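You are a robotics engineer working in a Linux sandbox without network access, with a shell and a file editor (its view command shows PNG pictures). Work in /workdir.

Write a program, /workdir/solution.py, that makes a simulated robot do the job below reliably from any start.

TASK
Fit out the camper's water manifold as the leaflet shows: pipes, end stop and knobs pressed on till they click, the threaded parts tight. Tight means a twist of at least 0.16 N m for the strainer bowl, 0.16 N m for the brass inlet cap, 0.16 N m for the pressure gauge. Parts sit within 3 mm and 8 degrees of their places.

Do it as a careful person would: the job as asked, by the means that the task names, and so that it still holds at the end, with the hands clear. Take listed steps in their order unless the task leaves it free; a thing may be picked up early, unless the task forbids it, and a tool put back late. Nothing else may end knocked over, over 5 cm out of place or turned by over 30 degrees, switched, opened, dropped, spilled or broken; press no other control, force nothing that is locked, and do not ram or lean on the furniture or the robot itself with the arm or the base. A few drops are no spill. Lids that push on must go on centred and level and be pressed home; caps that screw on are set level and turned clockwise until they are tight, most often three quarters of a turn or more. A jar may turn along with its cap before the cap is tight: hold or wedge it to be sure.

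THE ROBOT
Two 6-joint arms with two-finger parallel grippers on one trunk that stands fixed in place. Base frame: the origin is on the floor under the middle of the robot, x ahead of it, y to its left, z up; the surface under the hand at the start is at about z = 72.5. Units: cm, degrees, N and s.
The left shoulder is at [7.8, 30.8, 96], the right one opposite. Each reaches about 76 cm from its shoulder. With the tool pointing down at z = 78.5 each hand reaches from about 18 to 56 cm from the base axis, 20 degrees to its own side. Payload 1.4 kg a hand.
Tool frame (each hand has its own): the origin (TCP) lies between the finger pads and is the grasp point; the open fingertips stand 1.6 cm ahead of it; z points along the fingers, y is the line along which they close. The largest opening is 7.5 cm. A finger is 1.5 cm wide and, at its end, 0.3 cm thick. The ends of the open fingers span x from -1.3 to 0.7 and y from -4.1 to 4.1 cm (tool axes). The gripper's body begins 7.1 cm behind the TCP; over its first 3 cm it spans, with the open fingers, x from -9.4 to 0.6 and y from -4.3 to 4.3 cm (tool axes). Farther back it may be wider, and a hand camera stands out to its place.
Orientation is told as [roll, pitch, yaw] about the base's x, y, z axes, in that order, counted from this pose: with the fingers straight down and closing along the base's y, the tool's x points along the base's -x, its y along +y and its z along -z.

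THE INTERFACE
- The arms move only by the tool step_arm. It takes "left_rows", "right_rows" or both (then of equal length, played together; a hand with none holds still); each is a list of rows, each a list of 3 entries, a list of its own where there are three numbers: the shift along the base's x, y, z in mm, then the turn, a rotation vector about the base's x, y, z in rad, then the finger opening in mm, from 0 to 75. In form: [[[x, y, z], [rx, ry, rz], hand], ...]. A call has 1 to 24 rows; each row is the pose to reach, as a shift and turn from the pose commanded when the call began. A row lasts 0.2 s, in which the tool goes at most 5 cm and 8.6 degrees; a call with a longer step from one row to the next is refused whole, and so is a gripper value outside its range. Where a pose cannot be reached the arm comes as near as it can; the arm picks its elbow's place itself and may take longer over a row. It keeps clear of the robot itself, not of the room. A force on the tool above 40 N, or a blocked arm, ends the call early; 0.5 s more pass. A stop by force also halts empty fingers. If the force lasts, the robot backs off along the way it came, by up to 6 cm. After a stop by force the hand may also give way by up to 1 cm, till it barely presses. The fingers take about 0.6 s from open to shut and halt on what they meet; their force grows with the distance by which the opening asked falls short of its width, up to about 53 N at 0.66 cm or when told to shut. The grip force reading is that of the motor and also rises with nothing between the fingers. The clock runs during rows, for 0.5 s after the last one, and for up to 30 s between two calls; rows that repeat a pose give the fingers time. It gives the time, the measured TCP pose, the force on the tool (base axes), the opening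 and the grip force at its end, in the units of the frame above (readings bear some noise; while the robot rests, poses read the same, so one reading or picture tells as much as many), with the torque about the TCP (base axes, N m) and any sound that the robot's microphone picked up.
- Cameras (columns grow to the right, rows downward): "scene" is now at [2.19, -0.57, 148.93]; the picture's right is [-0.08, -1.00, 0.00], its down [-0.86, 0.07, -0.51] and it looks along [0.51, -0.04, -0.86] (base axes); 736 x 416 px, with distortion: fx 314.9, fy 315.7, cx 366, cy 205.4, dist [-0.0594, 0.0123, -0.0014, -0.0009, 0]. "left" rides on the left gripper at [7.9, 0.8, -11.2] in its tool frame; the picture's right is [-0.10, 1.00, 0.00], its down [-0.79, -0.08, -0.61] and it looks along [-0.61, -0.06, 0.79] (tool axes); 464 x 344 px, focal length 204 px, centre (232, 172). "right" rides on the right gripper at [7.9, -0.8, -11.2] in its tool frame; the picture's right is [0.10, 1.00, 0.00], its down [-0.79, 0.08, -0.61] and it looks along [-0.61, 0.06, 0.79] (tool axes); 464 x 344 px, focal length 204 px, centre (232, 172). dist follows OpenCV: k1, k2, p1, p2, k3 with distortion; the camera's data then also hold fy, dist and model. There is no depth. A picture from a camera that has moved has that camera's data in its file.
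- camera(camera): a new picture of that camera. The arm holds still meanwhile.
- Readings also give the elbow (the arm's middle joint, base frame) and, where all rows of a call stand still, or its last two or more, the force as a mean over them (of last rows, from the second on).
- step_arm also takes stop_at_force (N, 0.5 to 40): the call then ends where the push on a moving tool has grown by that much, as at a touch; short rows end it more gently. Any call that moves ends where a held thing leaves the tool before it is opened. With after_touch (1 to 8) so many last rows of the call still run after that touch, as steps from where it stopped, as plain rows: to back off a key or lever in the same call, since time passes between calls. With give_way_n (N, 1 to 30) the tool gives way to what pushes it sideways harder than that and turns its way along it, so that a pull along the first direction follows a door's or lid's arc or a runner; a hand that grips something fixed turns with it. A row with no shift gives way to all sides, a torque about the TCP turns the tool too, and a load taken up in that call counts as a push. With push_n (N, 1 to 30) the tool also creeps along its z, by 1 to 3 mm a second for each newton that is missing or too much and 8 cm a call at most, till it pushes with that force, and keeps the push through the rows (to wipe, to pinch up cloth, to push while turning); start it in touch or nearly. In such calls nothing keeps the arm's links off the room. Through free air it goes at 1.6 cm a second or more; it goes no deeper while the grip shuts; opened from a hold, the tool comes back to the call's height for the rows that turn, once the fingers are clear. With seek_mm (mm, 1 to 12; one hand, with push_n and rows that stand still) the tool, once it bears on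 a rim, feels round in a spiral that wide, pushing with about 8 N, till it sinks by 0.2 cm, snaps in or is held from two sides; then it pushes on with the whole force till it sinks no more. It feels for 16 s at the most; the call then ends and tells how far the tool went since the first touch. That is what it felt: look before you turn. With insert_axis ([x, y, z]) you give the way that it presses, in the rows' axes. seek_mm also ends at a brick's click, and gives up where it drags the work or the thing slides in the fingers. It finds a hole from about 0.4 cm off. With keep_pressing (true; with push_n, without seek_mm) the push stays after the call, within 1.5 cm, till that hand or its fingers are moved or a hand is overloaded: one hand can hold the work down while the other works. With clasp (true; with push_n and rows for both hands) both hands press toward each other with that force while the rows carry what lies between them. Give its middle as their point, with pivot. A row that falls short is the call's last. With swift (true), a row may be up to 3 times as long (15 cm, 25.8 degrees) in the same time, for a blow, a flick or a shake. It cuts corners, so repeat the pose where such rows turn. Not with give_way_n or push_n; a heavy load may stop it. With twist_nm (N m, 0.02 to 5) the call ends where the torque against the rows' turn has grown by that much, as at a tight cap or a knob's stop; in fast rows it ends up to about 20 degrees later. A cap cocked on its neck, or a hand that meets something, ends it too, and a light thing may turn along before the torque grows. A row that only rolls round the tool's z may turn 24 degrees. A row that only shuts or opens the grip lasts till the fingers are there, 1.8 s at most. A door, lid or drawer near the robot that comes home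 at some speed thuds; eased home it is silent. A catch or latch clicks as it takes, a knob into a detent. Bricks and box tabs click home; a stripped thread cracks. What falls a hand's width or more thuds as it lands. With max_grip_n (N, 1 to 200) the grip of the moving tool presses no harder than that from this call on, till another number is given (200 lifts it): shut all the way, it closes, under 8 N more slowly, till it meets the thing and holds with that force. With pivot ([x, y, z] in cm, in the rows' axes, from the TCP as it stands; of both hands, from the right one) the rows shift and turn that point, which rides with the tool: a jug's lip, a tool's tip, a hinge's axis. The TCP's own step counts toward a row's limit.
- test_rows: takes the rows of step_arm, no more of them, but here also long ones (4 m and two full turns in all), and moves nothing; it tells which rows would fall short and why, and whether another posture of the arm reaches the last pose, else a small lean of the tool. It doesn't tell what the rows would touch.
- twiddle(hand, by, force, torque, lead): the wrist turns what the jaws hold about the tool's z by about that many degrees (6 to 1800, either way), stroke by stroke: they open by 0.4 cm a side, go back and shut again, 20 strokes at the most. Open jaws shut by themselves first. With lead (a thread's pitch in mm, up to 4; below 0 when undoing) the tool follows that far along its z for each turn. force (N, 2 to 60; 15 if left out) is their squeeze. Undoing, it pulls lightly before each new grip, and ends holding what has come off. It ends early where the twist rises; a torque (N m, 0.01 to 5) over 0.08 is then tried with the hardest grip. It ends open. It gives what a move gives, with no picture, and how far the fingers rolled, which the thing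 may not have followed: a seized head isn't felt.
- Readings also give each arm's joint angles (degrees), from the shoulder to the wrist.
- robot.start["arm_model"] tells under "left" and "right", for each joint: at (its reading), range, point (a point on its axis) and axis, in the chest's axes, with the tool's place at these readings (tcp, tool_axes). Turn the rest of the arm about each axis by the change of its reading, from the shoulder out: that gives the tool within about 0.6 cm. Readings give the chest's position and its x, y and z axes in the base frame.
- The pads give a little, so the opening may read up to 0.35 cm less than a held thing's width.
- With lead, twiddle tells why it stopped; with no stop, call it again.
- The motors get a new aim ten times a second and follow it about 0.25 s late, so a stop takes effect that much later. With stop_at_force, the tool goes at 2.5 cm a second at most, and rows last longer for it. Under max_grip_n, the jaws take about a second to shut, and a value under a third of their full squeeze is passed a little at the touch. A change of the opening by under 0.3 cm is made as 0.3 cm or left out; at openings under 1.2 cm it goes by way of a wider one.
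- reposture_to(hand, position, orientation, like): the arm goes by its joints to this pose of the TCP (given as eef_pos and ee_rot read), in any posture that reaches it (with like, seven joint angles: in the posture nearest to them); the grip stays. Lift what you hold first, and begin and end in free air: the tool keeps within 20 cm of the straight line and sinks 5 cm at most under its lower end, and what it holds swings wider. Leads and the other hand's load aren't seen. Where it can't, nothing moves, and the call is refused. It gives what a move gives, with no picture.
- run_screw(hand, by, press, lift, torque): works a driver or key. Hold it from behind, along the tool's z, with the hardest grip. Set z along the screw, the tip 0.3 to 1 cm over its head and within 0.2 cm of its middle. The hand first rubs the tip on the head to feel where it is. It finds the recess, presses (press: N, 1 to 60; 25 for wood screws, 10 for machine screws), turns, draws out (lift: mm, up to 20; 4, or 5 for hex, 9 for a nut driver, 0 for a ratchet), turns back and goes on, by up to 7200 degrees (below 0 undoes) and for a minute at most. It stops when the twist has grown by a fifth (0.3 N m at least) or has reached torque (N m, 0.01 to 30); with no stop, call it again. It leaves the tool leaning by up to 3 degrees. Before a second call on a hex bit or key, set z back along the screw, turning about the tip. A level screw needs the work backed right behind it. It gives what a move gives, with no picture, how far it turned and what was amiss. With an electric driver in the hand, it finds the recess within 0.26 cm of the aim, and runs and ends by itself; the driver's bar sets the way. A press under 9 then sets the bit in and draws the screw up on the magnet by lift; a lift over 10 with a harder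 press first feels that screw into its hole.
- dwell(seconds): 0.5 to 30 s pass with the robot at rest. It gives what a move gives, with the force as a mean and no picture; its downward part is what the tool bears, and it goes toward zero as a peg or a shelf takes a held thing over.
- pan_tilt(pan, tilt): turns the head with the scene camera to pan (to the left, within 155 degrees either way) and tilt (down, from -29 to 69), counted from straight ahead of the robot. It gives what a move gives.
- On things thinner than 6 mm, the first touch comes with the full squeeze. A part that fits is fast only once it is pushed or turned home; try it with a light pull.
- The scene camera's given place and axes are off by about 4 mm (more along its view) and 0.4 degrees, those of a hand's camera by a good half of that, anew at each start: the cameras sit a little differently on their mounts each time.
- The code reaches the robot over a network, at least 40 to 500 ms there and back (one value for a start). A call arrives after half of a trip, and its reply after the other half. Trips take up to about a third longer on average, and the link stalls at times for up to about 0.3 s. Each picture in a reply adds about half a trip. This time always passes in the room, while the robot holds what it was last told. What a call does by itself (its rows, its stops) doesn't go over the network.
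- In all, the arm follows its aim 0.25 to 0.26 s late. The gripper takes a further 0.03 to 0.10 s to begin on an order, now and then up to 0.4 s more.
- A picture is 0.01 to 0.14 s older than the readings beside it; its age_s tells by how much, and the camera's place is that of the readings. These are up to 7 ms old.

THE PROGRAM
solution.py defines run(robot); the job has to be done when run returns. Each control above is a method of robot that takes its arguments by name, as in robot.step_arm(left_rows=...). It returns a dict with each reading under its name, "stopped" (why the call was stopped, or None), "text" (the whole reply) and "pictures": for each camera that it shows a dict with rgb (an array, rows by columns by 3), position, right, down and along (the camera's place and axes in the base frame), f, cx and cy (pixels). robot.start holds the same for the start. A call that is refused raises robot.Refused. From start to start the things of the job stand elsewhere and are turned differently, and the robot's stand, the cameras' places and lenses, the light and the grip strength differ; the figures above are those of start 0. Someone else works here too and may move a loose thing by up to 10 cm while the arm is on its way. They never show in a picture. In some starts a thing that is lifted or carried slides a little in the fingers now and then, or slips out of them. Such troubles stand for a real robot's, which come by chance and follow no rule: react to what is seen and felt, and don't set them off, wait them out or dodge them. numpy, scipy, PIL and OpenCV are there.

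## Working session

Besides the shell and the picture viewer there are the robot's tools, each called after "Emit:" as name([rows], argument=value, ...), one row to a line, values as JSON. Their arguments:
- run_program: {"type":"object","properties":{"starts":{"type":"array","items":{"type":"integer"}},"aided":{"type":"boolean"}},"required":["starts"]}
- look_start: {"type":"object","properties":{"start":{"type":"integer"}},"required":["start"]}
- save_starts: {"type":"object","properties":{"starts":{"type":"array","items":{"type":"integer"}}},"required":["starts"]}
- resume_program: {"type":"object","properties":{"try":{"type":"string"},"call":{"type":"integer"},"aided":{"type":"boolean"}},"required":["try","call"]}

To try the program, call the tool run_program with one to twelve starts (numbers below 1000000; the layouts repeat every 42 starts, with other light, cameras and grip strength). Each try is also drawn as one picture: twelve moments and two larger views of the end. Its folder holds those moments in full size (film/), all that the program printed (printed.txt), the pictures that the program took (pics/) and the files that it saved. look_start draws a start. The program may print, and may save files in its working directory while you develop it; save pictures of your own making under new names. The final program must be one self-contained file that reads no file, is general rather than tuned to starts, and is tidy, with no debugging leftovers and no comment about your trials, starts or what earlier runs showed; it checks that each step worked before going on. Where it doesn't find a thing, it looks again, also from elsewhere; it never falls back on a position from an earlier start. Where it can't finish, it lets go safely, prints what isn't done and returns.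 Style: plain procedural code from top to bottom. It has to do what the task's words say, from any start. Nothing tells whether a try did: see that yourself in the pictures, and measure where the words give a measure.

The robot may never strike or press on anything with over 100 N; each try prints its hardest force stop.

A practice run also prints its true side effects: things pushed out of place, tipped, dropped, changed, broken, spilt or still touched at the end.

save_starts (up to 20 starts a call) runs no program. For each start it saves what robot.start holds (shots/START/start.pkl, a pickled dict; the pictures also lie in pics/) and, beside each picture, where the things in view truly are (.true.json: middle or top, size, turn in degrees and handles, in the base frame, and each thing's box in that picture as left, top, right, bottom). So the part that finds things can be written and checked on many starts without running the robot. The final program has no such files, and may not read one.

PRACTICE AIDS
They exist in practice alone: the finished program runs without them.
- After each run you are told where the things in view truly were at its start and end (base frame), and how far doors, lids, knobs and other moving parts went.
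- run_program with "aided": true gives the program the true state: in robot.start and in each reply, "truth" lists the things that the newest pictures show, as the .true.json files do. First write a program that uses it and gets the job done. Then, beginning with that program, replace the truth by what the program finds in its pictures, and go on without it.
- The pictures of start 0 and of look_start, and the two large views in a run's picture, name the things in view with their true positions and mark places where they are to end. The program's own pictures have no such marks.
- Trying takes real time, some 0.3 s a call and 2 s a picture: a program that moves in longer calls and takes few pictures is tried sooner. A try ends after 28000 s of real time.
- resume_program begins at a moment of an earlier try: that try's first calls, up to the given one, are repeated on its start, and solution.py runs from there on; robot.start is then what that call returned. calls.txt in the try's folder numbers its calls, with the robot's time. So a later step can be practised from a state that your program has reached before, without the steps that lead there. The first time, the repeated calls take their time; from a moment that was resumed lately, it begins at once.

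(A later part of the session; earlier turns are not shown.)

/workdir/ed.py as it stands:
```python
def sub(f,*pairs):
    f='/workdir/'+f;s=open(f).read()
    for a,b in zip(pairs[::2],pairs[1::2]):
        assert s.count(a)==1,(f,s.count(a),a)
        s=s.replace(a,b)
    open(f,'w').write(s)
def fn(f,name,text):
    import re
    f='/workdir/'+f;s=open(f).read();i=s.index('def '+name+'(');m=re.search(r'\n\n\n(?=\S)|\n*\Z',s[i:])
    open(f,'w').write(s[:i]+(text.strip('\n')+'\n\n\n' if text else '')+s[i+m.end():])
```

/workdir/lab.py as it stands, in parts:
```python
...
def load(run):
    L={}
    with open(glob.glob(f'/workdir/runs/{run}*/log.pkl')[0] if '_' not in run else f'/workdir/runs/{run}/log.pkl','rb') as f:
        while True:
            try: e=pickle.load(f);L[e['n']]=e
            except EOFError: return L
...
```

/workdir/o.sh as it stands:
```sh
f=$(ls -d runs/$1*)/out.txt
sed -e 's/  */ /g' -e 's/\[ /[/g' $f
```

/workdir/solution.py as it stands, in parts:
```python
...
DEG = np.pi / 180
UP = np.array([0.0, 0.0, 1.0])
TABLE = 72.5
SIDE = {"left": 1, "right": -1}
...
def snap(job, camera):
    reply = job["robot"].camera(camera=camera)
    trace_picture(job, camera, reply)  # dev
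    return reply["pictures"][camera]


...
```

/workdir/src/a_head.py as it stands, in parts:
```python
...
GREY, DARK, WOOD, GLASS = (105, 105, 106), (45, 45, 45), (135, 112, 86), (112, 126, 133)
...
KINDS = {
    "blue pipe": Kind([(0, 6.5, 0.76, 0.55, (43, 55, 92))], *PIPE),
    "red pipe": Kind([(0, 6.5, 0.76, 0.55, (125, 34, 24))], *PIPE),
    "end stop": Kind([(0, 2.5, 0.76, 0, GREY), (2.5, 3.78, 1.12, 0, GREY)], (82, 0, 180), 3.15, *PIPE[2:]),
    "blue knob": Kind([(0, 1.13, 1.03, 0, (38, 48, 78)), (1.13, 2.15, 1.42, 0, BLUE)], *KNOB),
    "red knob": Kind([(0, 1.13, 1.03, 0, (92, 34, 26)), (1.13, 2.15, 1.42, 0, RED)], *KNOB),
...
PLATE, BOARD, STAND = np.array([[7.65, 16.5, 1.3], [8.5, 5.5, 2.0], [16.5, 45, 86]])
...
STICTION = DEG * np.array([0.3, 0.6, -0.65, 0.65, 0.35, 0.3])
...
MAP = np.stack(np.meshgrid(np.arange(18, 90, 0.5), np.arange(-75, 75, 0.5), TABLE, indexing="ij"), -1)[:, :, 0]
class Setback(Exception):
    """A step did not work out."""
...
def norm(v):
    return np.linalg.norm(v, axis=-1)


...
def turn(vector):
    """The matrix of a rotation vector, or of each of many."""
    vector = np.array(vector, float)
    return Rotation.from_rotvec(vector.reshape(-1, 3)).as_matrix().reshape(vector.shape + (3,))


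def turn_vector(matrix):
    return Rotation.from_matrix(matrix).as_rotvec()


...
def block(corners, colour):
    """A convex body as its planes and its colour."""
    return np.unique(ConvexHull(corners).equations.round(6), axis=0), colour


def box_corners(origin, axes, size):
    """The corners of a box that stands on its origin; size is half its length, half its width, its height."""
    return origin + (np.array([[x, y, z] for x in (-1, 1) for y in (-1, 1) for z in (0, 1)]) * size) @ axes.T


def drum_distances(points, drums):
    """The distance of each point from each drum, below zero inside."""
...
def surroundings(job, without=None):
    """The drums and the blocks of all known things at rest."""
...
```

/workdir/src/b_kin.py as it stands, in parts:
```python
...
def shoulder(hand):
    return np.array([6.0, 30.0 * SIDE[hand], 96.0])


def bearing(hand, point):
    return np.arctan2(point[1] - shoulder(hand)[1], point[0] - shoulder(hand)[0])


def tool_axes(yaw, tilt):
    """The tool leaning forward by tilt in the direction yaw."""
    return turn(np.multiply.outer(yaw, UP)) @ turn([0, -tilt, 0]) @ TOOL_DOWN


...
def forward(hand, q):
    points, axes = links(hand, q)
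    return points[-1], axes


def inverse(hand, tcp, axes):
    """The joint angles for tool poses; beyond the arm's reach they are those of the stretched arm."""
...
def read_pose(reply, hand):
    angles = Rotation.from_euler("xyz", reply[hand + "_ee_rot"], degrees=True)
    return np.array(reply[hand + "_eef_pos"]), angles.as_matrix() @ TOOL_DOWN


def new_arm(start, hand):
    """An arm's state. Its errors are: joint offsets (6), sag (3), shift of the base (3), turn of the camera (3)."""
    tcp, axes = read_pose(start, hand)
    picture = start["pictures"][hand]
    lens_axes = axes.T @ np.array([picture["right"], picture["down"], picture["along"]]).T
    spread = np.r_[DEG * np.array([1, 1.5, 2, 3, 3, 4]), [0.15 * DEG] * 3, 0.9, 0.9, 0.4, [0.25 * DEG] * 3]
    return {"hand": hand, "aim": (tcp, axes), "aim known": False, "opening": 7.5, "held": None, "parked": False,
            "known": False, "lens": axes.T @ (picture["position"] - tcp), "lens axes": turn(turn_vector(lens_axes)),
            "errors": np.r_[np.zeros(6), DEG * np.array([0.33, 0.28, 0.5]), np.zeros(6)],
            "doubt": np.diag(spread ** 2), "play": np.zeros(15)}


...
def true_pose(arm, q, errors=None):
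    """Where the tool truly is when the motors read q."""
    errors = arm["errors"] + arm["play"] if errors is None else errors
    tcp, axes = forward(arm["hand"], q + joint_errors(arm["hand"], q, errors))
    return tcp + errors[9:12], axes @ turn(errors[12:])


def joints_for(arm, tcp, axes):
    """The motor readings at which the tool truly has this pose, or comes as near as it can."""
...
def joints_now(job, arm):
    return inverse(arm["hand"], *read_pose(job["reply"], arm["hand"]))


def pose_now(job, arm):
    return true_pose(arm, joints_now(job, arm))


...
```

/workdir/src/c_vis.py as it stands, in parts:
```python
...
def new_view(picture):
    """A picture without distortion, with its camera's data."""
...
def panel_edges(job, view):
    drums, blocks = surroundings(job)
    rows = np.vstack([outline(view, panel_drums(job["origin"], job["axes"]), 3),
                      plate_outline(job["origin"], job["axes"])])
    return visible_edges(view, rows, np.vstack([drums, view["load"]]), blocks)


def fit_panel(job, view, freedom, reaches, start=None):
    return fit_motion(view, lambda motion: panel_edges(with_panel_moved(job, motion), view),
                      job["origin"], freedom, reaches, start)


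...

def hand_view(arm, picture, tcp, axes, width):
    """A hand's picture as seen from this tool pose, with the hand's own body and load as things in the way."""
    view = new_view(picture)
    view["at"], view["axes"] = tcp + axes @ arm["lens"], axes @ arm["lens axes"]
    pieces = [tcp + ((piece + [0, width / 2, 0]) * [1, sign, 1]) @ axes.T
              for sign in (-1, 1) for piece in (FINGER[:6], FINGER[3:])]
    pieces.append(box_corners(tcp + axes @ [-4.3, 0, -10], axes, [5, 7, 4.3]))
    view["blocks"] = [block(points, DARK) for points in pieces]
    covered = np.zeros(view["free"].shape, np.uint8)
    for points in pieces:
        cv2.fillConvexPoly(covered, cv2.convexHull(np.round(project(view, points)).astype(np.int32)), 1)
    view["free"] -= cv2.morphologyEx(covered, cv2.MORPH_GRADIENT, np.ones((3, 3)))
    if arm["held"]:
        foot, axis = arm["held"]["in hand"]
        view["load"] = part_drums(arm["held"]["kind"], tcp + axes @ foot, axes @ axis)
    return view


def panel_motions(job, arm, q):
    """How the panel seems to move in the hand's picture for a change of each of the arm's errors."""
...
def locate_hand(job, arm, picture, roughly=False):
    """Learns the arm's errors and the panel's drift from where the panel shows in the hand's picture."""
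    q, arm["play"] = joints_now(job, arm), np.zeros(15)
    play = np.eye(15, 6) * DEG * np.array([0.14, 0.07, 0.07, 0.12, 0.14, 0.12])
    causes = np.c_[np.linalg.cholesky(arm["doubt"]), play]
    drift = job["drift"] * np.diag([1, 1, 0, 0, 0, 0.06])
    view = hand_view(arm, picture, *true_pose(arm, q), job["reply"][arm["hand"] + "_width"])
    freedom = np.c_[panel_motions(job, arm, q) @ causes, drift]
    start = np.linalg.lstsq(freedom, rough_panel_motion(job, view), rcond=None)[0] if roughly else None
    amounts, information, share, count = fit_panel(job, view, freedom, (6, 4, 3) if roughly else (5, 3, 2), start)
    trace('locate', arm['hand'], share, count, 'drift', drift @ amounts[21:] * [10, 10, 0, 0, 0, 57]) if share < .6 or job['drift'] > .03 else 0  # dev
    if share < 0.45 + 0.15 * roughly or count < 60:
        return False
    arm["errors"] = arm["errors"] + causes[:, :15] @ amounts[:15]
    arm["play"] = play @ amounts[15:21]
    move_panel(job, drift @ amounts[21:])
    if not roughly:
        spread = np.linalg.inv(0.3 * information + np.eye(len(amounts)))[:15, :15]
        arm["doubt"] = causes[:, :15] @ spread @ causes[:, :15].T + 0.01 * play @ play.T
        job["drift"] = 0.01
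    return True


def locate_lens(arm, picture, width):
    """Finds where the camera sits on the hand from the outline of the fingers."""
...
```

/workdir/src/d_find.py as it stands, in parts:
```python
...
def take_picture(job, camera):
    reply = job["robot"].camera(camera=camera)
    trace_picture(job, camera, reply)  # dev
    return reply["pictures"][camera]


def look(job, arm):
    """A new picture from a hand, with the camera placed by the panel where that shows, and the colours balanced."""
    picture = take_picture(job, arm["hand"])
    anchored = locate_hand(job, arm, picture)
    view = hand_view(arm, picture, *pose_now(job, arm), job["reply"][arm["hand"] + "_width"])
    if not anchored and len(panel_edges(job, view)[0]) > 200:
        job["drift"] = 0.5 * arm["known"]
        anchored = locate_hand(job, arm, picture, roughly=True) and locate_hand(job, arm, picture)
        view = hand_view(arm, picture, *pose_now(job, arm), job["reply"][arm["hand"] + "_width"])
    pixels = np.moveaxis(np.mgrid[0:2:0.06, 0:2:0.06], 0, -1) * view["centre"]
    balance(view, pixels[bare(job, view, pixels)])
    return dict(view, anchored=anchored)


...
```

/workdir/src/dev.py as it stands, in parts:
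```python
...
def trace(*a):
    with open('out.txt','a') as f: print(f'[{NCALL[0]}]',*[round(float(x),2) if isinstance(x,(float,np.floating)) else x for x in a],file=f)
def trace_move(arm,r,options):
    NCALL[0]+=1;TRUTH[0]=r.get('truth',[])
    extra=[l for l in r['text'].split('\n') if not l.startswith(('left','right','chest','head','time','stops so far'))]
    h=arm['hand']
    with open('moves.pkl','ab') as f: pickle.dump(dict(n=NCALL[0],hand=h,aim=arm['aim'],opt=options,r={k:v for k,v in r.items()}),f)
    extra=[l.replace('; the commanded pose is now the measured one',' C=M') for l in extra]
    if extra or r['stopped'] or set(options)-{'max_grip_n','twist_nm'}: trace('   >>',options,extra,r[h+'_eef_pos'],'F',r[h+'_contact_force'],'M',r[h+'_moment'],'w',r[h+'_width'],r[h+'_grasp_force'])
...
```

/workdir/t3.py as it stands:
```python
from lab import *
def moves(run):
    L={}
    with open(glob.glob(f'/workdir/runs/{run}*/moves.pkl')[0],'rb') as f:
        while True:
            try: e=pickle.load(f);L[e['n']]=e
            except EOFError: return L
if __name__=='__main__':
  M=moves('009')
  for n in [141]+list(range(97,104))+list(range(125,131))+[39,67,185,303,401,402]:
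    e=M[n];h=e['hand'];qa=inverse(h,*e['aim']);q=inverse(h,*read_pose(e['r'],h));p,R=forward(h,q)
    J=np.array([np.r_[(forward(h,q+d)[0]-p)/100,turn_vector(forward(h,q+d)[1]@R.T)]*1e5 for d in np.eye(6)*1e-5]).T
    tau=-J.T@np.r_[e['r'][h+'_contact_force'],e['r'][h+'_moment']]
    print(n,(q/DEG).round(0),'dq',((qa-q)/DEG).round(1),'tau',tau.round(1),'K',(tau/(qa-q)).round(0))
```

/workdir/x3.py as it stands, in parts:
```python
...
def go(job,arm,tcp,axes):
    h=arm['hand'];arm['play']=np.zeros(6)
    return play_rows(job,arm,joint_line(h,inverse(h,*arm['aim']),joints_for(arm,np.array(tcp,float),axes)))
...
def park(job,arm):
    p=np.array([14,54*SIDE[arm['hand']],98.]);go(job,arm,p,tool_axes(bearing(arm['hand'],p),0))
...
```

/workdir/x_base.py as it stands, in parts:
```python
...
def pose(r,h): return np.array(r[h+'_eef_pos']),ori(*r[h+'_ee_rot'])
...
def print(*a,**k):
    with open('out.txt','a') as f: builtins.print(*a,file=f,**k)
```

View /workdir/tmp/c.png

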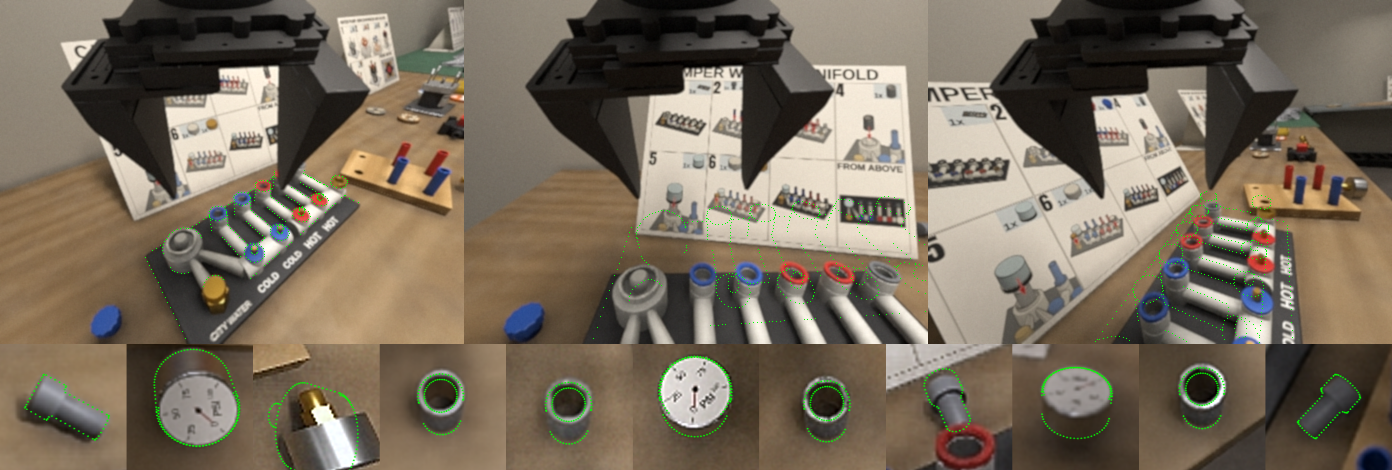

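```bash
cd /workdir && python - <<'EOF'
from t3 import *
for s in (37,18,8):
    L=load(f'014_start{s}');start=pickle.load(open(f'shots/{s}/start.pkl','rb'));M=moves(f'014_start{s}')
    for h in SIDE:
        arm=new_arm(start,h)
        for n,e in [(n,e) for n,e in L.items() if e['cam']==h][:3]:
            v=new_view(e['pic']);R=v['axes']@arm['lens axes'].T;p=v['at']-R@arm['lens'];r=e['job']['reply'];p0,R0=read_pose(r,h)
            if s==37 or norm(p-p0)>.1: print(s,h,p-p0,turn_vector(R@R0.T)/DEG,inverse(h,*M[n-1]['aim'])[1:4]/DEG,r[h+'_joint angles'],r['stopped'],r['time_s'])
EOF
grep '>>' runs/014_start37/out.txt | cut -c1-250 | head
```

```text
37 left [-0.16 -0.06 -0.07] [ 0.16  0.23 -0.1 ] [ 63.18 -76.24 -10.25] [33.1, 59.9, 0.0, 20.4, 76.4, 89.9, 0.3] None 15.6
37 left [ 0.13 -0.08  0.31] [-0.28 -0.52  0.04] [ 60.78 -56.73 -32.42] [33.5, 61.7, 0.0, 32.7, 58.0, 102.9, 34.7] None 17.8
37 left [-0.02  0.02  0.04] [-0.04 -0.06 -0.02] [ 62.58 -58.84 -39.05] [30.5, 61.4, 0.0, 32.6, 50.6, 75.9, -22.4] None 20.4
37 right [ 0.13  0.02 -0.  ] [ 0.01 -0.02 -0.06] [ 35.09 -23.53 -34.38] [18.6, 34.2, 0.0, 67.4, 56.0, 89.7, -0.2] None 37.6
37 right [-0.   -0.    0.05] [ 0.05 -0.01 -0.03] [ 44.23 -19.61 -43.25] [19.7, 43.3, 0.0, 70.3, 46.9, 105.3, 33.2] None 39.6
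37 right [0.07 0.05 0.03] [0.07 0.06 0.01] [ 45.52 -20.26 -50.57] [17.4, 44.6, 0.0, 70.1, 39.5, 78.3, -24.3] None 42.1
18 right [-0.02  0.06 -0.12] [-0.15  0.24  0.08] [ 64.82 -76.24 -11.96] [37.9, 62.6, 0.0, 18.0, 76.1, 89.7, -0.1] None 36.7
18 right [-0.09 -0.13 -0.31] [-0.3   0.45  0.08] [ 74.55 -76.24 -19.21] [38.2, 71.2, 0.0, 19.6, 67.9, 104.3, 32.2] None 38.5
18 right [0.03 0.11 0.03] [-0.11  0.06 -0.01] [ 75.4  -76.24 -26.51] [35.3, 73.3, 0.0, 16.8, 61.8, 78.0, -24.5] None 40.8
8 left [-0.1  -0.12 -0.01] [-0.03 -0.03 -0.11] [ 45.96 -42.82 -26.27] [28.1, 45.0, 0.0, 48.2, 64.1, 89.7, -0.1] None 15.9
8 left [-0.05 -0.05 -0.12] [ 0.03  0.14 -0.07] [ 53.96 -35.71 -45.79] [26.0, 52.9, 0.0, 55.0, 44.5, 76.5, -28.6] None 19.9
8 right [-0.05  0.13  0.06] [ 0.07 -0.01  0.22] [ 40.14 -32.31 -30.81] [24.1, 39.3, 0.0, 58.5, 59.7, 89.7, 0.0] None 38.0
8 right [-0.01  0.09  0.09] [-0.01  0.    0.03] [ 49.31 -27.48 -49.04] [22.3, 48.4, 0.0, 62.9, 40.9, 77.8, -29.9] None 42.1
```

```bash
cd /workdir && python - <<'EOF'
from t3 import *
s=37;L=load(f'014_start{s}');start=pickle.load(open(f'shots/{s}/start.pkl','rb'))
print([(n,e['cam'][0],t['centre'][:2]) for n,e in L.items() for t in e['truth'] if t['name']=='manifold panel'])
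J=pickle.load(open('tmp/J.pkl','rb'));job,v0=J[s];job['origin']=np.array([54.3,-7,TABLE]);job['axes']=np.eye(3);arm=new_arm(start,'left')
for i,e in enumerate([e for e in L.values() if e['cam']=='left'][:3]):
    job['reply']=e['job']['reply']
    if i==0: locate_lens(arm,e['pic'],7.5)
    v=hand_view(arm,e['pic'],*pose_now(job,arm),7.5);res=[];fr=np.diag([3,3,3,.1,.1,.1])
    for dx in (-6,-4,-2,0):
        for dy in (-2,0,2):
            a,_,sh,n=fit_panel(job,v,fr,(14,10,6,4,3,2),np.r_[dx/3,dy/3,0,0,0,0]);res.append((sh,n,tuple((fr@a*[1,1,1,57,57,57]).round(1).tolist())))
    print(max(res),e['pic'].get('age_s'),pose_now(job,arm)[0]-job['origin'])
EOF
```

```text
[(7, 'l', [54.3, -7.0]), (9, 'l', [54.3, -7.0]), (11, 'l', [54.3, -7.0]), (13, 'l', [54.3, -7.0]), (15, 'l', [54.3, -7.0]), (17, 'l', [54.3, -7.0]), (19, 'l', [54.3, -7.0]), (22, 'r', [54.3, -7.0]), (24, 'r', [54.3, -7.0]), (26, 'r', [54.3, -7.0]), (28, 'r', [54.3, -7.0]), (32, 'r', [54.3, -7.0]), (36, 'r', [54.3, -7.0])]
(np.float64(0.7622377622377622), np.int64(327), (1.5, -2.3, -0.4, -2.5, -1.1, 0.3)) 0.026 [-4.1   8.12 18.96]
(np.float64(0.21010638297872342), np.int64(79), (-1.5, 0.9, -3.2, 6.7, -12.2, -2.6)) 0.023 [-0.16  6.66 12.36]
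(np.float64(0.7933884297520661), np.int64(384), (-1.8, -0.4, -3.8, -0.3, 2.7, -0.2)) 0.054 [ 1.66  4.73 13.6 ]
```

```bash
cd /workdir && python - <<'EOF'
from t3 import *
s=37;L=load(f'014_start{s}');start=pickle.load(open(f'shots/{s}/start.pkl','rb'))
J=pickle.load(open('tmp/J.pkl','rb'));job,v0=J[s];job['origin']=np.array([54.3,-7,TABLE]);job['axes']=np.eye(3);arm=new_arm(start,'left');rng=np.random.default_rng(0);ims=[]
for i,e in enumerate([e for e in L.values() if e['cam']=='left']):
    job['reply']=e['job']['reply']
    if i==0: locate_lens(arm,e['pic'],7.5)
    v=hand_view(arm,e['pic'],*pose_now(job,arm),7.5);res=[];fr=np.diag([3,3,3,.1,.1,.1]);q=joints_now(job,arm);B=turn(-q[0]*UP);c=v['at']-job['origin']
    if len(panel_edges(job,v)[0])<50: continue
    for k in range(40):
        w=B.T@(rng.normal(size=3)*[.03,.12,.03]);a,_,sh,n=fit_panel(job,v,fr,(10,6,4,3,2),np.r_[-np.cross(w,c)/3+rng.normal(size=3)*.3,w*10]);res.append((n,round(sh,2),tuple(fr@a)))
    n,sh,m=max(res);m=np.array(m);print(i,n,sh,'cam err',B@(turn(-m[3:])@(c-m[:3])-c),'rot',-B@m[3:]/DEG,(q/DEG).round(),e['pic']['f'],e['pic']['cy'],job['reply']['left_contact_force'])
EOF
```

```text
0 328 0.76 cam err [-1.36  0.47  1.42] rot [ 1.52  2.26 -0.26] [-33.  60. -69. -14.  -0.   0.] 203.7 172.0 [-2.3, 1.5, -0.8]
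1 306 0.95 cam err [0.77 0.77 4.08] rot [ 1.47 -4.51  0.16] [-33.  62. -58. -32.  13.  35.] 203.7 172.0 [3.6, -1.2, 1.0]
2 388 0.8 cam err [0.46 0.6  3.72] rot [ 1.64 -2.16  0.2 ] [-31.  61. -57. -40. -14. -22.] 203.7 172.0 [-4.1, 2.4, -0.8]
4 275 0.77 cam err [0.57 0.15 3.06] rot [ 1.27 -1.92 -0.09] [-16.  50. -37. -30.  -2.   1.] 203.7 172.0 [-2.3, -0.2, -0.7]
5 171 0.67 cam err [0.74 0.47 2.75] rot [ 1.37 -0.99 -0.11] [-19.  42. -22. -27.  -2.   1.] 203.7 172.0 [6.1, -1.6, 0.8]
6 203 0.76 cam err [0.52 0.38 2.53] rot [ 1.84 -1.2  -0.19] [-37.  41. -20. -28.  -2.   1.] 203.7 172.0 [3.0, -3.4, -0.4]
```

```bash
cd /workdir && cat > x6.py <<'EOF'
def run(robot):
    job=dict(robot=robot,reply=robot.start,arms={h:new_arm(robot.start,h) for h in SIDE},parts=[],axes=np.eye(3),origin=np.array([54.3,-7,TABLE]))
    for h,arm in job['arms'].items(): park(job,arm)
    h='left';arm=job['arms'][h];s=1
    for i,(d,t,y) in enumerate([([-12,12,19],18,0),([-4,8,19],18,0),([-1,8,14],25,35),([1,6,14],30,-25),([-4,8,19],26,0),([-4,8,19],18,0),([-12,12,19],18,0)]):
        p=job['origin']+np.array(d)*[1,s,1];go(job,arm,p,tool_axes(bearing(h,p)+y*s*DEG,t*DEG))
        snap(job,h);snap(job,h);job['reply']=robot.dwell(seconds=2);snap(job,h)
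EOF
cat src_old/a_head.py src_old/dev.py src_old/b_kin.py src_old/c_vis.py src_old/d_move.py x3.py x6.py > solution.py
cat > t12.py <<'EOF'
from t3 import *
s=37;L=load('015');start=pickle.load(open(f'shots/{s}/start.pkl','rb'))
J=pickle.load(open('tmp/J.pkl','rb'));job,v0=J[s];job['origin']=np.array([54.3,-7,TABLE]);job['axes']=np.eye(3);arm=new_arm(start,'left');rng=np.random.default_rng(0);lens0=arm['lens'];last=np.zeros(6)
for i,e in enumerate(L.values()):
    if i==0: locate_lens(arm,e['pic'],7.5)
    v=new_view(e['pic']);R=v['axes']@arm['lens axes'].T;q=inverse('left',v['at']-R@lens0,R)
    v=hand_view(arm,e['pic'],*true_pose(arm,q),7.5);res=[];fr=np.diag([3,3,3,.1,.1,.1]);B=turn(-q[0]*UP);c=v['at']-job['origin']
    for k in range(60):
        w=B.T@(rng.normal(size=3)*[.03,.12,.03]);a,_,sh,n=fit_panel(job,v,fr,(10,6,4,3,2),np.r_[-np.cross(w,c)/3+rng.normal(size=3)*.3,w*10] if k else last);res.append((n,round(sh,2),tuple(a)))
        if sh>.72: break
    n,sh,last=max(res);last=np.array(last);m=fr@last;print(i//3,sh,'cam',B@(turn(-m[3:])@(c-m[:3])-c),'rot',-B@m[3:]/DEG,(q/DEG)[1:4].round(1))
EOF
```

```text
(no output)
```

Emit:
run_program(starts=[37], aided=true)

```text
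start 37: the program ran to its end; ended at 45 s after 37 calls; force stops 0; side effects: none; picture: runs/015_start37/film.png
truly, at the start (base frame, cm): strainer screen middle [54.5, 33.2, 74.3], turned -33.0 degrees; blue pipe middle [40.3, -33.8, 76.3], turned -76.0 degrees; blue valve knob middle [56.4, 15.6, 73.6], turned -95.0 degrees; blue pipe middle [45.6, -32.5, 76.3], turned -76.0 degrees; blue valve knob middle [36.5, 15.3, 73.6], turned -56.0 degrees; red pipe middle [41.9, -40.2, 76.3], turned -76.0 degrees; red valve knob middle [43.9, 16.6, 73.6], turned 32.0 degrees; red pipe middle [47.1, -38.9, 76.3], turned -76.0 degrees; red valve knob middle [51.6, 25.5, 73.6], turned -66.0 degrees; strainer bowl middle [37.5, 5.8, 74.7], turned 133.0 degrees; brass inlet cap middle [34.2, -3.9, 73.2], turned 77.0 degrees; pressure gauge middle [35.9, -42.9, 74.6], turned 115.0 degrees; parts board middle [46.4, -35.7, 73.5], turned -76.0 degrees; manifold panel middle [54.3, -7.0, 75.4], turned -90.0 degrees
truly, at the end (base frame, cm): strainer screen middle [54.5, 33.2, 74.3], turned -33.0 degrees; blue pipe middle [40.3, -33.8, 76.3], turned -76.0 degrees; blue valve knob middle [56.4, 15.6, 73.6], turned -95.0 degrees; blue pipe middle [45.6, -32.5, 76.3], turned -76.0 degrees; blue valve knob middle [36.5, 15.3, 73.6], turned -56.0 degrees; red pipe middle [41.9, -40.2, 76.3], turned -76.0 degrees; red valve knob middle [43.9, 16.6, 73.6], turned 32.0 degrees; red pipe middle [47.1, -38.9, 76.3], turned -76.0 degrees; red valve knob middle [51.6, 25.5, 73.6], turned -66.0 degrees; end stop middle [70.4, -40.6, 73.5], turned -37.0 degrees; strainer bowl middle [37.5, 5.8, 74.7], turned 133.0 degrees; brass inlet cap middle [34.2, -3.9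, 73.2], turned 77.0 degrees; pressure gauge middle [35.9, -42.9, 74.6], turned 115.0 degrees; manifold panel middle [54.3, -7.0, 75.4], turned -90.0 degrees; leaflet middle [77.0, -13.6, 85.8], turned -98.0 degrees; pump head middle [42.5, -70.0, 75.0], turned -90.0 degrees
```

```bash
cd /workdir && python t12.py
```

```text
0 0.78 cam [0.37 0.43 2.1 ] rot [ 1.95 -1.42  0.2 ] [ 27.8 -11.8 -38.4]
0 0.77 cam [0.37 0.5  2.16] rot [ 1.93 -1.36  0.3 ] [ 27.8 -11.8 -38.5]
0 0.76 cam [0.36 0.55 2.18] rot [ 1.83 -1.36  0.22] [ 27.8 -11.8 -38.5]
1 0.75 cam [-1.51  0.5   0.53] rot [ 1.58  4.78 -0.28] [ 58.1 -68.5 -14.9]
1 0.77 cam [-1.53  0.42  0.71] rot [ 1.63  4.59 -0.24] [ 59.2 -68.3 -14.5]
1 0.75 cam [-0.92  0.52  2.48] rot [ 1.51 -2.15 -0.27] [ 59.3 -67.  -14.2]
2 0.97 cam [1.41 0.58 4.96] rot [ 1.35 -6.89 -0.14] [ 59.3 -53.8 -30.1]
2 0.94 cam [1.13 0.59 4.39] rot [ 1.34 -5.72 -0.19] [ 59.3 -53.7 -30.2]
2 0.91 cam [0.49 0.52 3.14] rot [ 1.36 -1.75 -0.16] [ 59.2 -53.1 -30.5]
3 0.83 cam [0.4  0.49 3.65] rot [ 1.79 -2.1   0.21] [ 58.8 -55.2 -36.8]
3 0.81 cam [0.39 0.49 3.65] rot [ 1.78 -2.16  0.19] [ 58.8 -55.2 -36.8]
3 0.82 cam [0.4  0.49 3.66] rot [ 1.79 -2.13  0.21] [ 58.8 -55.2 -36.8]
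4 0.76 cam [0.37 0.78 2.83] rot [ 1.54 -1.84  0.21] [ 43.9 -36.8 -37.8]
4 0.78 cam [0.37 0.74 2.82] rot [ 1.62 -1.76  0.19] [ 43.9 -36.7 -37.8]
4 0.75 cam [0.4  0.74 2.83] rot [ 1.58 -1.71  0.22] [ 43.8 -36.1 -38. ]
5 0.73 cam [-1.23  0.71  0.94] rot [1.54 3.89 0.05] [ 57.7 -66.  -16.3]
5 0.74 cam [-1.18  0.74  1.22] rot [ 1.52  3.48 -0.03] [ 57.9 -66.  -15.5]
5 0.76 cam [-0.77  0.74  2.59] rot [ 1.58 -2.06  0.12] [ 57.3 -65.5 -16.1]
6 0.16 cam [1.   2.76 1.31] rot [-3.35 -2.04 -1.51] [ 29.1 -13.9 -37.7]
6 0.75 cam [1.95 0.63 3.99] rot [ 1.83 -7.12  0.25] [ 29.1 -13.5 -37.7]
6 0.79 cam [0.39 0.56 2.22] rot [ 1.89 -1.22  0.2 ] [ 29.1 -13.  -37.8]
```

```bash
cd /workdir && cat > src/e_move.py <<'EOF'
# ---------------------------------------------------------------- moving

def hand_balls(hand, opening):
    """Balls (x, y, z, radius) in the tool's axes that stand for the hand: its camera and body, then the fingers."""
    balls = [[8.6, 0.8 * SIDE[hand], -12.1, 2.1], [4.5, 0, -12, 1.8], [-4.4, 0, -14, 4.5], [-4.4, 0, -22, 4.5]]
    balls += [[x, y, -9.2, 2.2] for x in (-1.6, -7.2) for y in (-3.5, 0, 3.5)]
    for z, back, thickness, count in ((1.45, -0.15, 0.3, 2), (0.5, -1.1, 0.4, 3), (-0.7, -2.1, 0.62, 3),
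                                      (-2.2, -3.2, 1.2, 3), (-4, -4.4, 1.9, 3), (-6, -6, 2.75, 3)):
        balls += [[x, sign * (opening + thickness) / 2, z, thickness / 2]
                  for x in np.linspace(back, 0.7 - thickness / 2, count) for sign in (-1, 1)]
    return np.array(balls)


def load_balls(kind, foot, axis):
    return np.array([[*(foot + along * axis), row[2]] for row in KINDS[kind].shape
                     for along in np.linspace(*row[:2], 7)[1::2]])


def clearance(job, balls, tcps, axes, without=None):
    """For each tool pose, how far the balls stay from all things, and from the table."""
    points = tcps[:, None] + balls[:, :3] @ axes.transpose(0, 2, 1)
    flat = points.reshape(-1, 3)
    drums, blocks = surroundings(job, without)
    drums = np.vstack([drums, job["clutter"]])
    gaps = np.full(len(flat), 9.0)
    for planes, _ in blocks + [block(box_corners(np.zeros(3), np.eye(3), STAND), DARK)]:
        gaps = np.minimum(gaps, (planes[:, :3] @ flat.T + planes[:, 3:]).max(0))
    for group in np.array_split(drums[drums[:, 1].argsort()], 8):
        ends, reach = group[:, :6].reshape(-1, 3), group[:, 6].max() + balls[:, 3:].max() + 3
        near = ((flat > ends.min(0) - reach) & (flat < ends.max(0) + reach)).all(1)
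        gaps[near] = np.minimum(gaps[near], drum_distances(flat[near], group).min(1))
    return (gaps.reshape(-1, len(balls)) - balls[:, 3]).min(1), (points[..., 2] - TABLE - balls[:, 3]).min(1)


def play(job, arm, path, **options):
    """Sends a path of motor readings in calls of 24 rows; stops at the first call that ends early."""
    hand, path = arm["hand"], np.vstack([arm["aim"], path])
    tcps, axes = forward(hand, path)
    sizes = np.maximum(norm(np.diff(tcps, axis=0)) / 4.3, norm(turn_vector(axes[1:] @ axes[:-1].mT)) / 0.13)
    path = np.vstack([np.linspace(a, b, int(size) + 2)[1:] for a, b, size in zip(path, path[1:], sizes)])
    for batch in np.array_split(path, (len(path) + 23) // 24):
        aim, aim_axes = forward(hand, arm["aim"])
        rows = [[(10 * (tcp - aim)).tolist(), turn_vector(axes @ aim_axes.T).tolist(), 10 * arm["opening"]]
                for tcp, axes in zip(*forward(hand, batch))]
        job["reply"] = reply = job["robot"].step_arm(**{hand + "_rows": rows}, **options)
        arm["aim"], arm["parked"] = batch[-1], False
        trace_move(arm, reply, options)  # dev
        if reply["stopped"]:
            arm["aim"], arm["aim known"] = joints_now(job, arm), False
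            break
    return job["reply"]


def follow(job, arm, path):
    """Plays a path on which nothing should stop the arm."""
    stopped = play(job, arm, path)["stopped"]
    if stopped:
        raise Setback(f"the {arm['hand']} arm was stopped: {stopped}")


def way_to(arm, tcp, axes, step=1.5):
    """The straight path from the present aim to a true pose."""
    start, start_axes = true_pose(arm, arm["aim"])
    spin = turn_vector(axes @ start_axes.T)
    bend = np.abs(joints_for(arm, tcp, axes) - arm["aim"]).max()
    shares = np.linspace(0, 1, int(max(norm(tcp - start) / step, bend / (3 * DEG))) + 2)[1:, None]
    return joints_for(arm, start + shares * (tcp - start), turn(shares * spin) @ start_axes)


def eased(hand, path, pace):
    """The path spaced anew, so that the arm speeds up and slows down gently."""
    steps = np.maximum(norm(np.diff(forward(hand, path)[0], axis=0)) / 4, np.abs(np.diff(path, axis=0)).max(1) / 0.11)
    marks = np.r_[0, np.cumsum(steps)]
    times = marks[-1] * np.sin(np.linspace(0, np.pi / 2, int(1.5 * marks[-1] / pace) + 3)[1:]) ** 2
    return np.array([np.interp(times, marks, joint) for joint in path.T]).T


def shaken(path, sizes):
    """The path with a small to and fro in every joint, which keeps the joints from sticking."""
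    return np.vstack([path + np.outer((-1) ** np.arange(len(path)) * sizes, STICTION), path[-1]])


def settle(job, arm, tcp, axes, within=0.12, tries=2):
    """Moves to a true pose nearby and shakes the joints' friction out, till the tool is within so much of it."""
    for _ in range(tries):
        way = way_to(arm, tcp, axes)
        follow(job, arm, np.vstack([way, shaken([way[-1]] * 17, np.linspace(2.6, 0.6, 17))]))
        miss = pose_now(job, arm)[0] - tcp
        trust = 0.4 if arm["aim known"] and norm(miss) < 0.4 else 1
        arm["aim"], arm["aim known"] = way[-1] + trust * (joints_now(job, arm) - way[-1]), True
        trace('  settle', 10 * miss) if norm(miss) > .6 else 0  # dev
        if norm(miss * [1, 1, 0.5]) < within:
            break


def travel(job, arm, tcp, axes, margin=2.5):
    """Takes the hand over all things in its way to the lowest free place at or above a pose, and returns that."""
    hand, arm["play"] = arm["hand"], np.zeros(15)
    balls = hand_balls(hand, arm["opening"] or job["reply"][hand + "_width"])
    if arm["held"]:
        balls = np.vstack([balls, load_balls(arm["held"]["kind"], *arm["held"]["in hand"])])
    ends = inverse(hand, *true_pose(arm, arm["aim"])), inverse(hand, tcp, axes)
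    tcps, turns = forward(hand, np.linspace(*ends, int(np.abs(ends[1] - ends[0]).max() / (2 * DEG)) + 2))
    for _ in range(50):
        low = np.minimum(*clearance(job, balls, tcps, turns)) < margin
        if not low.any():
            break
        tcps[:, 2] += 0.7 * ndimage.uniform_filter1d(ndimage.maximum_filter1d(low * 1.0, 9), 5)
    follow(job, arm, eased(hand, np.vstack([arm["aim"], joints_for(arm, tcps, turns)]), 0.7 if arm["held"] else 1))
    return tcps[-1], axes


def park(job, arm):
    """Takes an arm out of the other's way and out of the head's view."""
    if not arm["parked"]:
        place = shoulder(arm["hand"]) + [8, 24 * SIDE[arm["hand"]], 2]
        travel(job, arm, place, tool_axes(bearing(arm["hand"], place), 0))
        arm["parked"] = True


def set_fingers(job, arm, opening, force=200):
    arm["opening"] = float(np.clip(opening, 0, 7.5))
    return play(job, arm, [arm["aim"]] * 3, max_grip_n=force)[arm["hand"] + "_width"]


EOF
python - <<'EOF'
from ed import *
sub('src/b_kin.py','''    return {"hand": hand, "aim": (tcp, axes), "aim known": False, "opening": 7.5, "held": None, "parked": False,
            "known": False, "lens": axes.T @ (picture["position"] - tcp), "lens axes": turn(turn_vector(lens_axes)),
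''','''    return {"hand": hand, "aim": inverse(hand, tcp, axes), "aim known": False, "opening": 7.5, "held": None,
            "parked": False, "known": False, "lens": lens, "given lens": lens, "lens axes": turn(turn_vector(lens_axes)),
''','    lens_axes = axes.T','    lens = axes.T @ (picture["position"] - tcp)\n    lens_axes = axes.T','[1, 1.5, 2, 3, 3, 4]','[1.2, 2, 2.5, 3, 3, 4]')
sub('src/c_vis.py','''def hand_view(arm, picture, tcp, axes, width):
    """A hand's picture as seen from this tool pose, with the hand's own body and load as things in the way."""
    view = new_view(picture)
''','''def hand_view(job, arm, picture):
    """A hand's picture with the tool's true pose, and with the hand's own body and load as things in the way."""
    view, width = new_view(picture), job["reply"][arm["hand"] + "_width"]
    read_axes = view["axes"] @ arm["lens axes"].T
    view["joints"] = inverse(arm["hand"], view["at"] - read_axes @ arm["given lens"], read_axes)
    view["tool"] = tcp, axes = true_pose(arm, view["joints"])
''','''    q, arm["play"] = joints_now(job, arm), np.zeros(15)
''','''    arm["play"] = np.zeros(15)
''','''hand_view(arm, picture, *true_pose(arm, q), job["reply"][arm["hand"] + "_width"])''','hand_view(job, arm, picture)','panel_motions(job, arm, q) @','panel_motions(job, arm, view["joints"]) @')
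s=open('src/d_find.py').read().replace('hand_view(arm, picture, *pose_now(job, arm), job["reply"][arm["hand"] + "_width"])','hand_view(job, arm, picture)');open('src/d_find.py','w').write(s)
EOF
cat > bx.sh <<'EOF'
cat src/a_head.py src/dev.py $(ls src/[b-z]_*.py) $1 > solution.py
EOF
cat > x6.py <<'EOF'
def run(robot):
    job=dict(robot=robot,reply=robot.start,arms={h:new_arm(robot.start,h) for h in SIDE},parts=[],axes=np.eye(3),origin=np.array([54.3,-7,TABLE]),clutter=np.zeros((0,15)),table=np.ones(MAP.shape[:2]),drift=0)
    for h,arm in job['arms'].items(): park(job,arm)
    h='left';arm=job['arms'][h]
    for i,(d,t,y) in enumerate([([-12,12,19],18,0),([-6,12,14],25,35),([-4,9,14],30,-25)]):
        p=job['origin']+np.array(d);travel(job,arm,p,tool_axes(bearing(h,p)+y*DEG,t*DEG));job['reply']=robot.dwell(seconds=2)
        if i==0: locate_lens(arm,take_picture(job,h),7.5)
        look(job,arm)
    Q=lambda e:DEG*np.array([-33,22-e*.56,e,-25-(22-e*.56+e),0,0])
    follow(job,arm,eased(h,np.array([arm['aim'],Q(-30)]),1));settle(job,arm,*true_pose(arm,Q(-30)))
    for e,rate in [(-10,8),(-45,8),(-10,8),(-45,4),(-10,4),(-55,4),(-30,4),(-60,4),(-40,4),(-60,2),(-66,2),(-50,2),(-66,4),(-20,4),(-60,0),(-10,0)]:
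        n=int(abs(arm['aim'][2]/DEG-e)/max(rate,1))+2
        r=play(job,arm,np.linspace(arm['aim'],Q(e),n)[1:] if rate else eased(h,np.array([arm['aim'],Q(e)]),1));out=[]
        for k in range(2):
            if k: robot.dwell(seconds=1)
            v=hand_view(job,arm,take_picture(job,h));fr=panel_motions(job,arm,v['joints'])[:,:6]*np.array([.3,2,4,2,.3,.3])*DEG
            a,_,sh,_=max([fit_panel(job,v,fr,(8,5,3,2),np.eye(6)[2]*x) for x in (0,-.5,.5,-1,1,-1.5,1.5)],key=lambda r:r[3])
            out+=[sh,(a[1:4]*[2,4,2]).round(1),v['joints'][2]/DEG]
        trace('T',e,rate,*out)
EOF
sh bx.sh x6.py
```

```text
(no output)
```

Emit:
run_program(starts=[37], aided=true)

```text
start 37: the program ran to its end; ended at 123 s after 80 calls; force stops 0; side effects: none; picture: runs/016_start37/film.png
truly, at the start (base frame, cm): strainer screen middle [54.5, 33.2, 74.3], turned -33.0 degrees; blue pipe middle [40.3, -33.8, 76.3], turned -76.0 degrees; blue valve knob middle [56.4, 15.6, 73.6], turned -95.0 degrees; blue pipe middle [45.6, -32.5, 76.3], turned -76.0 degrees; blue valve knob middle [36.5, 15.3, 73.6], turned -56.0 degrees; red pipe middle [41.9, -40.2, 76.3], turned -76.0 degrees; red valve knob middle [43.9, 16.6, 73.6], turned 32.0 degrees; red pipe middle [47.1, -38.9, 76.3], turned -76.0 degrees; red valve knob middle [51.6, 25.5, 73.6], turned -66.0 degrees; strainer bowl middle [37.5, 5.8, 74.7], turned 133.0 degrees; brass inlet cap middle [34.2, -3.9, 73.2], turned 77.0 degrees; pressure gauge middle [35.9, -42.9, 74.6], turned 115.0 degrees; parts board middle [46.4, -35.7, 73.5], turned -76.0 degrees; manifold panel middle [54.3, -7.0, 75.4], turned -90.0 degrees
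truly, at the end (base frame, cm): strainer screen middle [54.5, 33.2, 74.3], turned -33.0 degrees; blue pipe middle [40.3, -33.8, 76.3], turned -76.0 degrees; blue valve knob middle [56.4, 15.6, 73.6], turned -95.0 degrees; blue pipe middle [45.6, -32.5, 76.3], turned -76.0 degrees; blue valve knob middle [36.5, 15.3, 73.6], turned -56.0 degrees; red pipe middle [41.9, -40.2, 76.3], turned -76.0 degrees; red valve knob middle [43.9, 16.6, 73.6], turned 32.0 degrees; red pipe middle [47.1, -38.9, 76.3], turned -76.0 degrees; red valve knob middle [51.6, 25.5, 73.6], turned -66.0 degrees; end stop middle [70.4, -40.6, 73.5], turned -37.0 degrees; strainer bowl middle [37.5, 5.8, 74.7], turned 133.0 degrees; brass inlet cap middle [34.2, -3.9, 73.2], turned 77.0 degrees; pressure gauge middle [35.9, -42.9, 74.6], turned 115.0 degrees; manifold panel middle [54.3, -7.0, 75.4], turned -90.0 degrees; leaflet middle [77.0, -13.6, 85.8], turned -98.0 degrees; pump head middle [42.5, -70.0, 75.0], turned -90.0 degrees
```

```bash
cd /workdir && sh o.sh 016 | cut -c1-160
```

```text
[5] lens 0.98 [-0.28 0.25 -0.45 0. 0. 0. ]
[6] locate left 0.16 49 drift [0. 0. 0. 0. 0. 0.]
[16] T -10 8 0.77 [-0.1 0.4 -0.3] -10.79 0.77 [-0.1 0.4 -0.3] -10.76
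[19] T -45 8 0.76 [-0.3 0.5 -0.3] -44.58 0.75 [-0.4 0.9 -0.5] -44.58
[22] T -10 8 0.77 [-0.1 0.3 -0.2] -10.8 0.77 [-0.1 0.3 -0.2] -10.77
[25] T -45 4 0.75 [-0.3 0.7 -0.4] -43.71 0.75 [-0.4 0.7 -0.4] -43.78
[28] T -10 4 0.78 [-0.2 0.5 -0.3] -10.85 0.78 [-0.2 0.5 -0.3] -10.84
[31] T -55 4 0.77 [-0.7 1.2 -0.5] -54.35 0.78 [-0.6 0.9 -0.4] -54.33
[34] T -30 4 0.75 [-0.2 0.5 -0.4] -30.88 0.74 [-0.2 0.5 -0.4] -30.82
[37] T -60 4 0.77 [-1.1 2.4 -1.1] -59.06 0.78 [-1. 1.6 -0.7] -59.2
[40] T -40 4 0.75 [-0.3 0.8 -0.6] -40.95 0.75 [-0.5 1.3 -0.8] -40.33
[43] T -60 2 0.79 [-0.9 1.4 -0.5] -59.56 0.8 [-1. 1.6 -0.7] -59.54
[46] T -66 2 0.75 [-1.3 1.9 -0.5] -64.76 0.73 [-1.3 1.8 -0.4] -65.38
[49] T -50 2 0.75 [-0.7 1.4 -0.8] -50.84 0.75 [-0.7 1.4 -0.8] -50.86
[52] T -66 4 0.15 [-1.5 -0.1 1.7] -65.39 0.73 [-1.4 1.8 -0.3] -66.35
[55] T -20 4 0.72 [0.2 -0.7 0.3] -21.42 0.75 [-0. 0.2 -0.2] -20.83
[58] T -60 0 0.79 [-1. 1.6 -0.7] -59.01 0.78 [-0.9 1.6 -0.7] -59.04
[61] T -10 0 0.77 [-0.1 0.4 -0.3] -10.67 0.78 [-0.1 0.2 -0.2] -10.63
```

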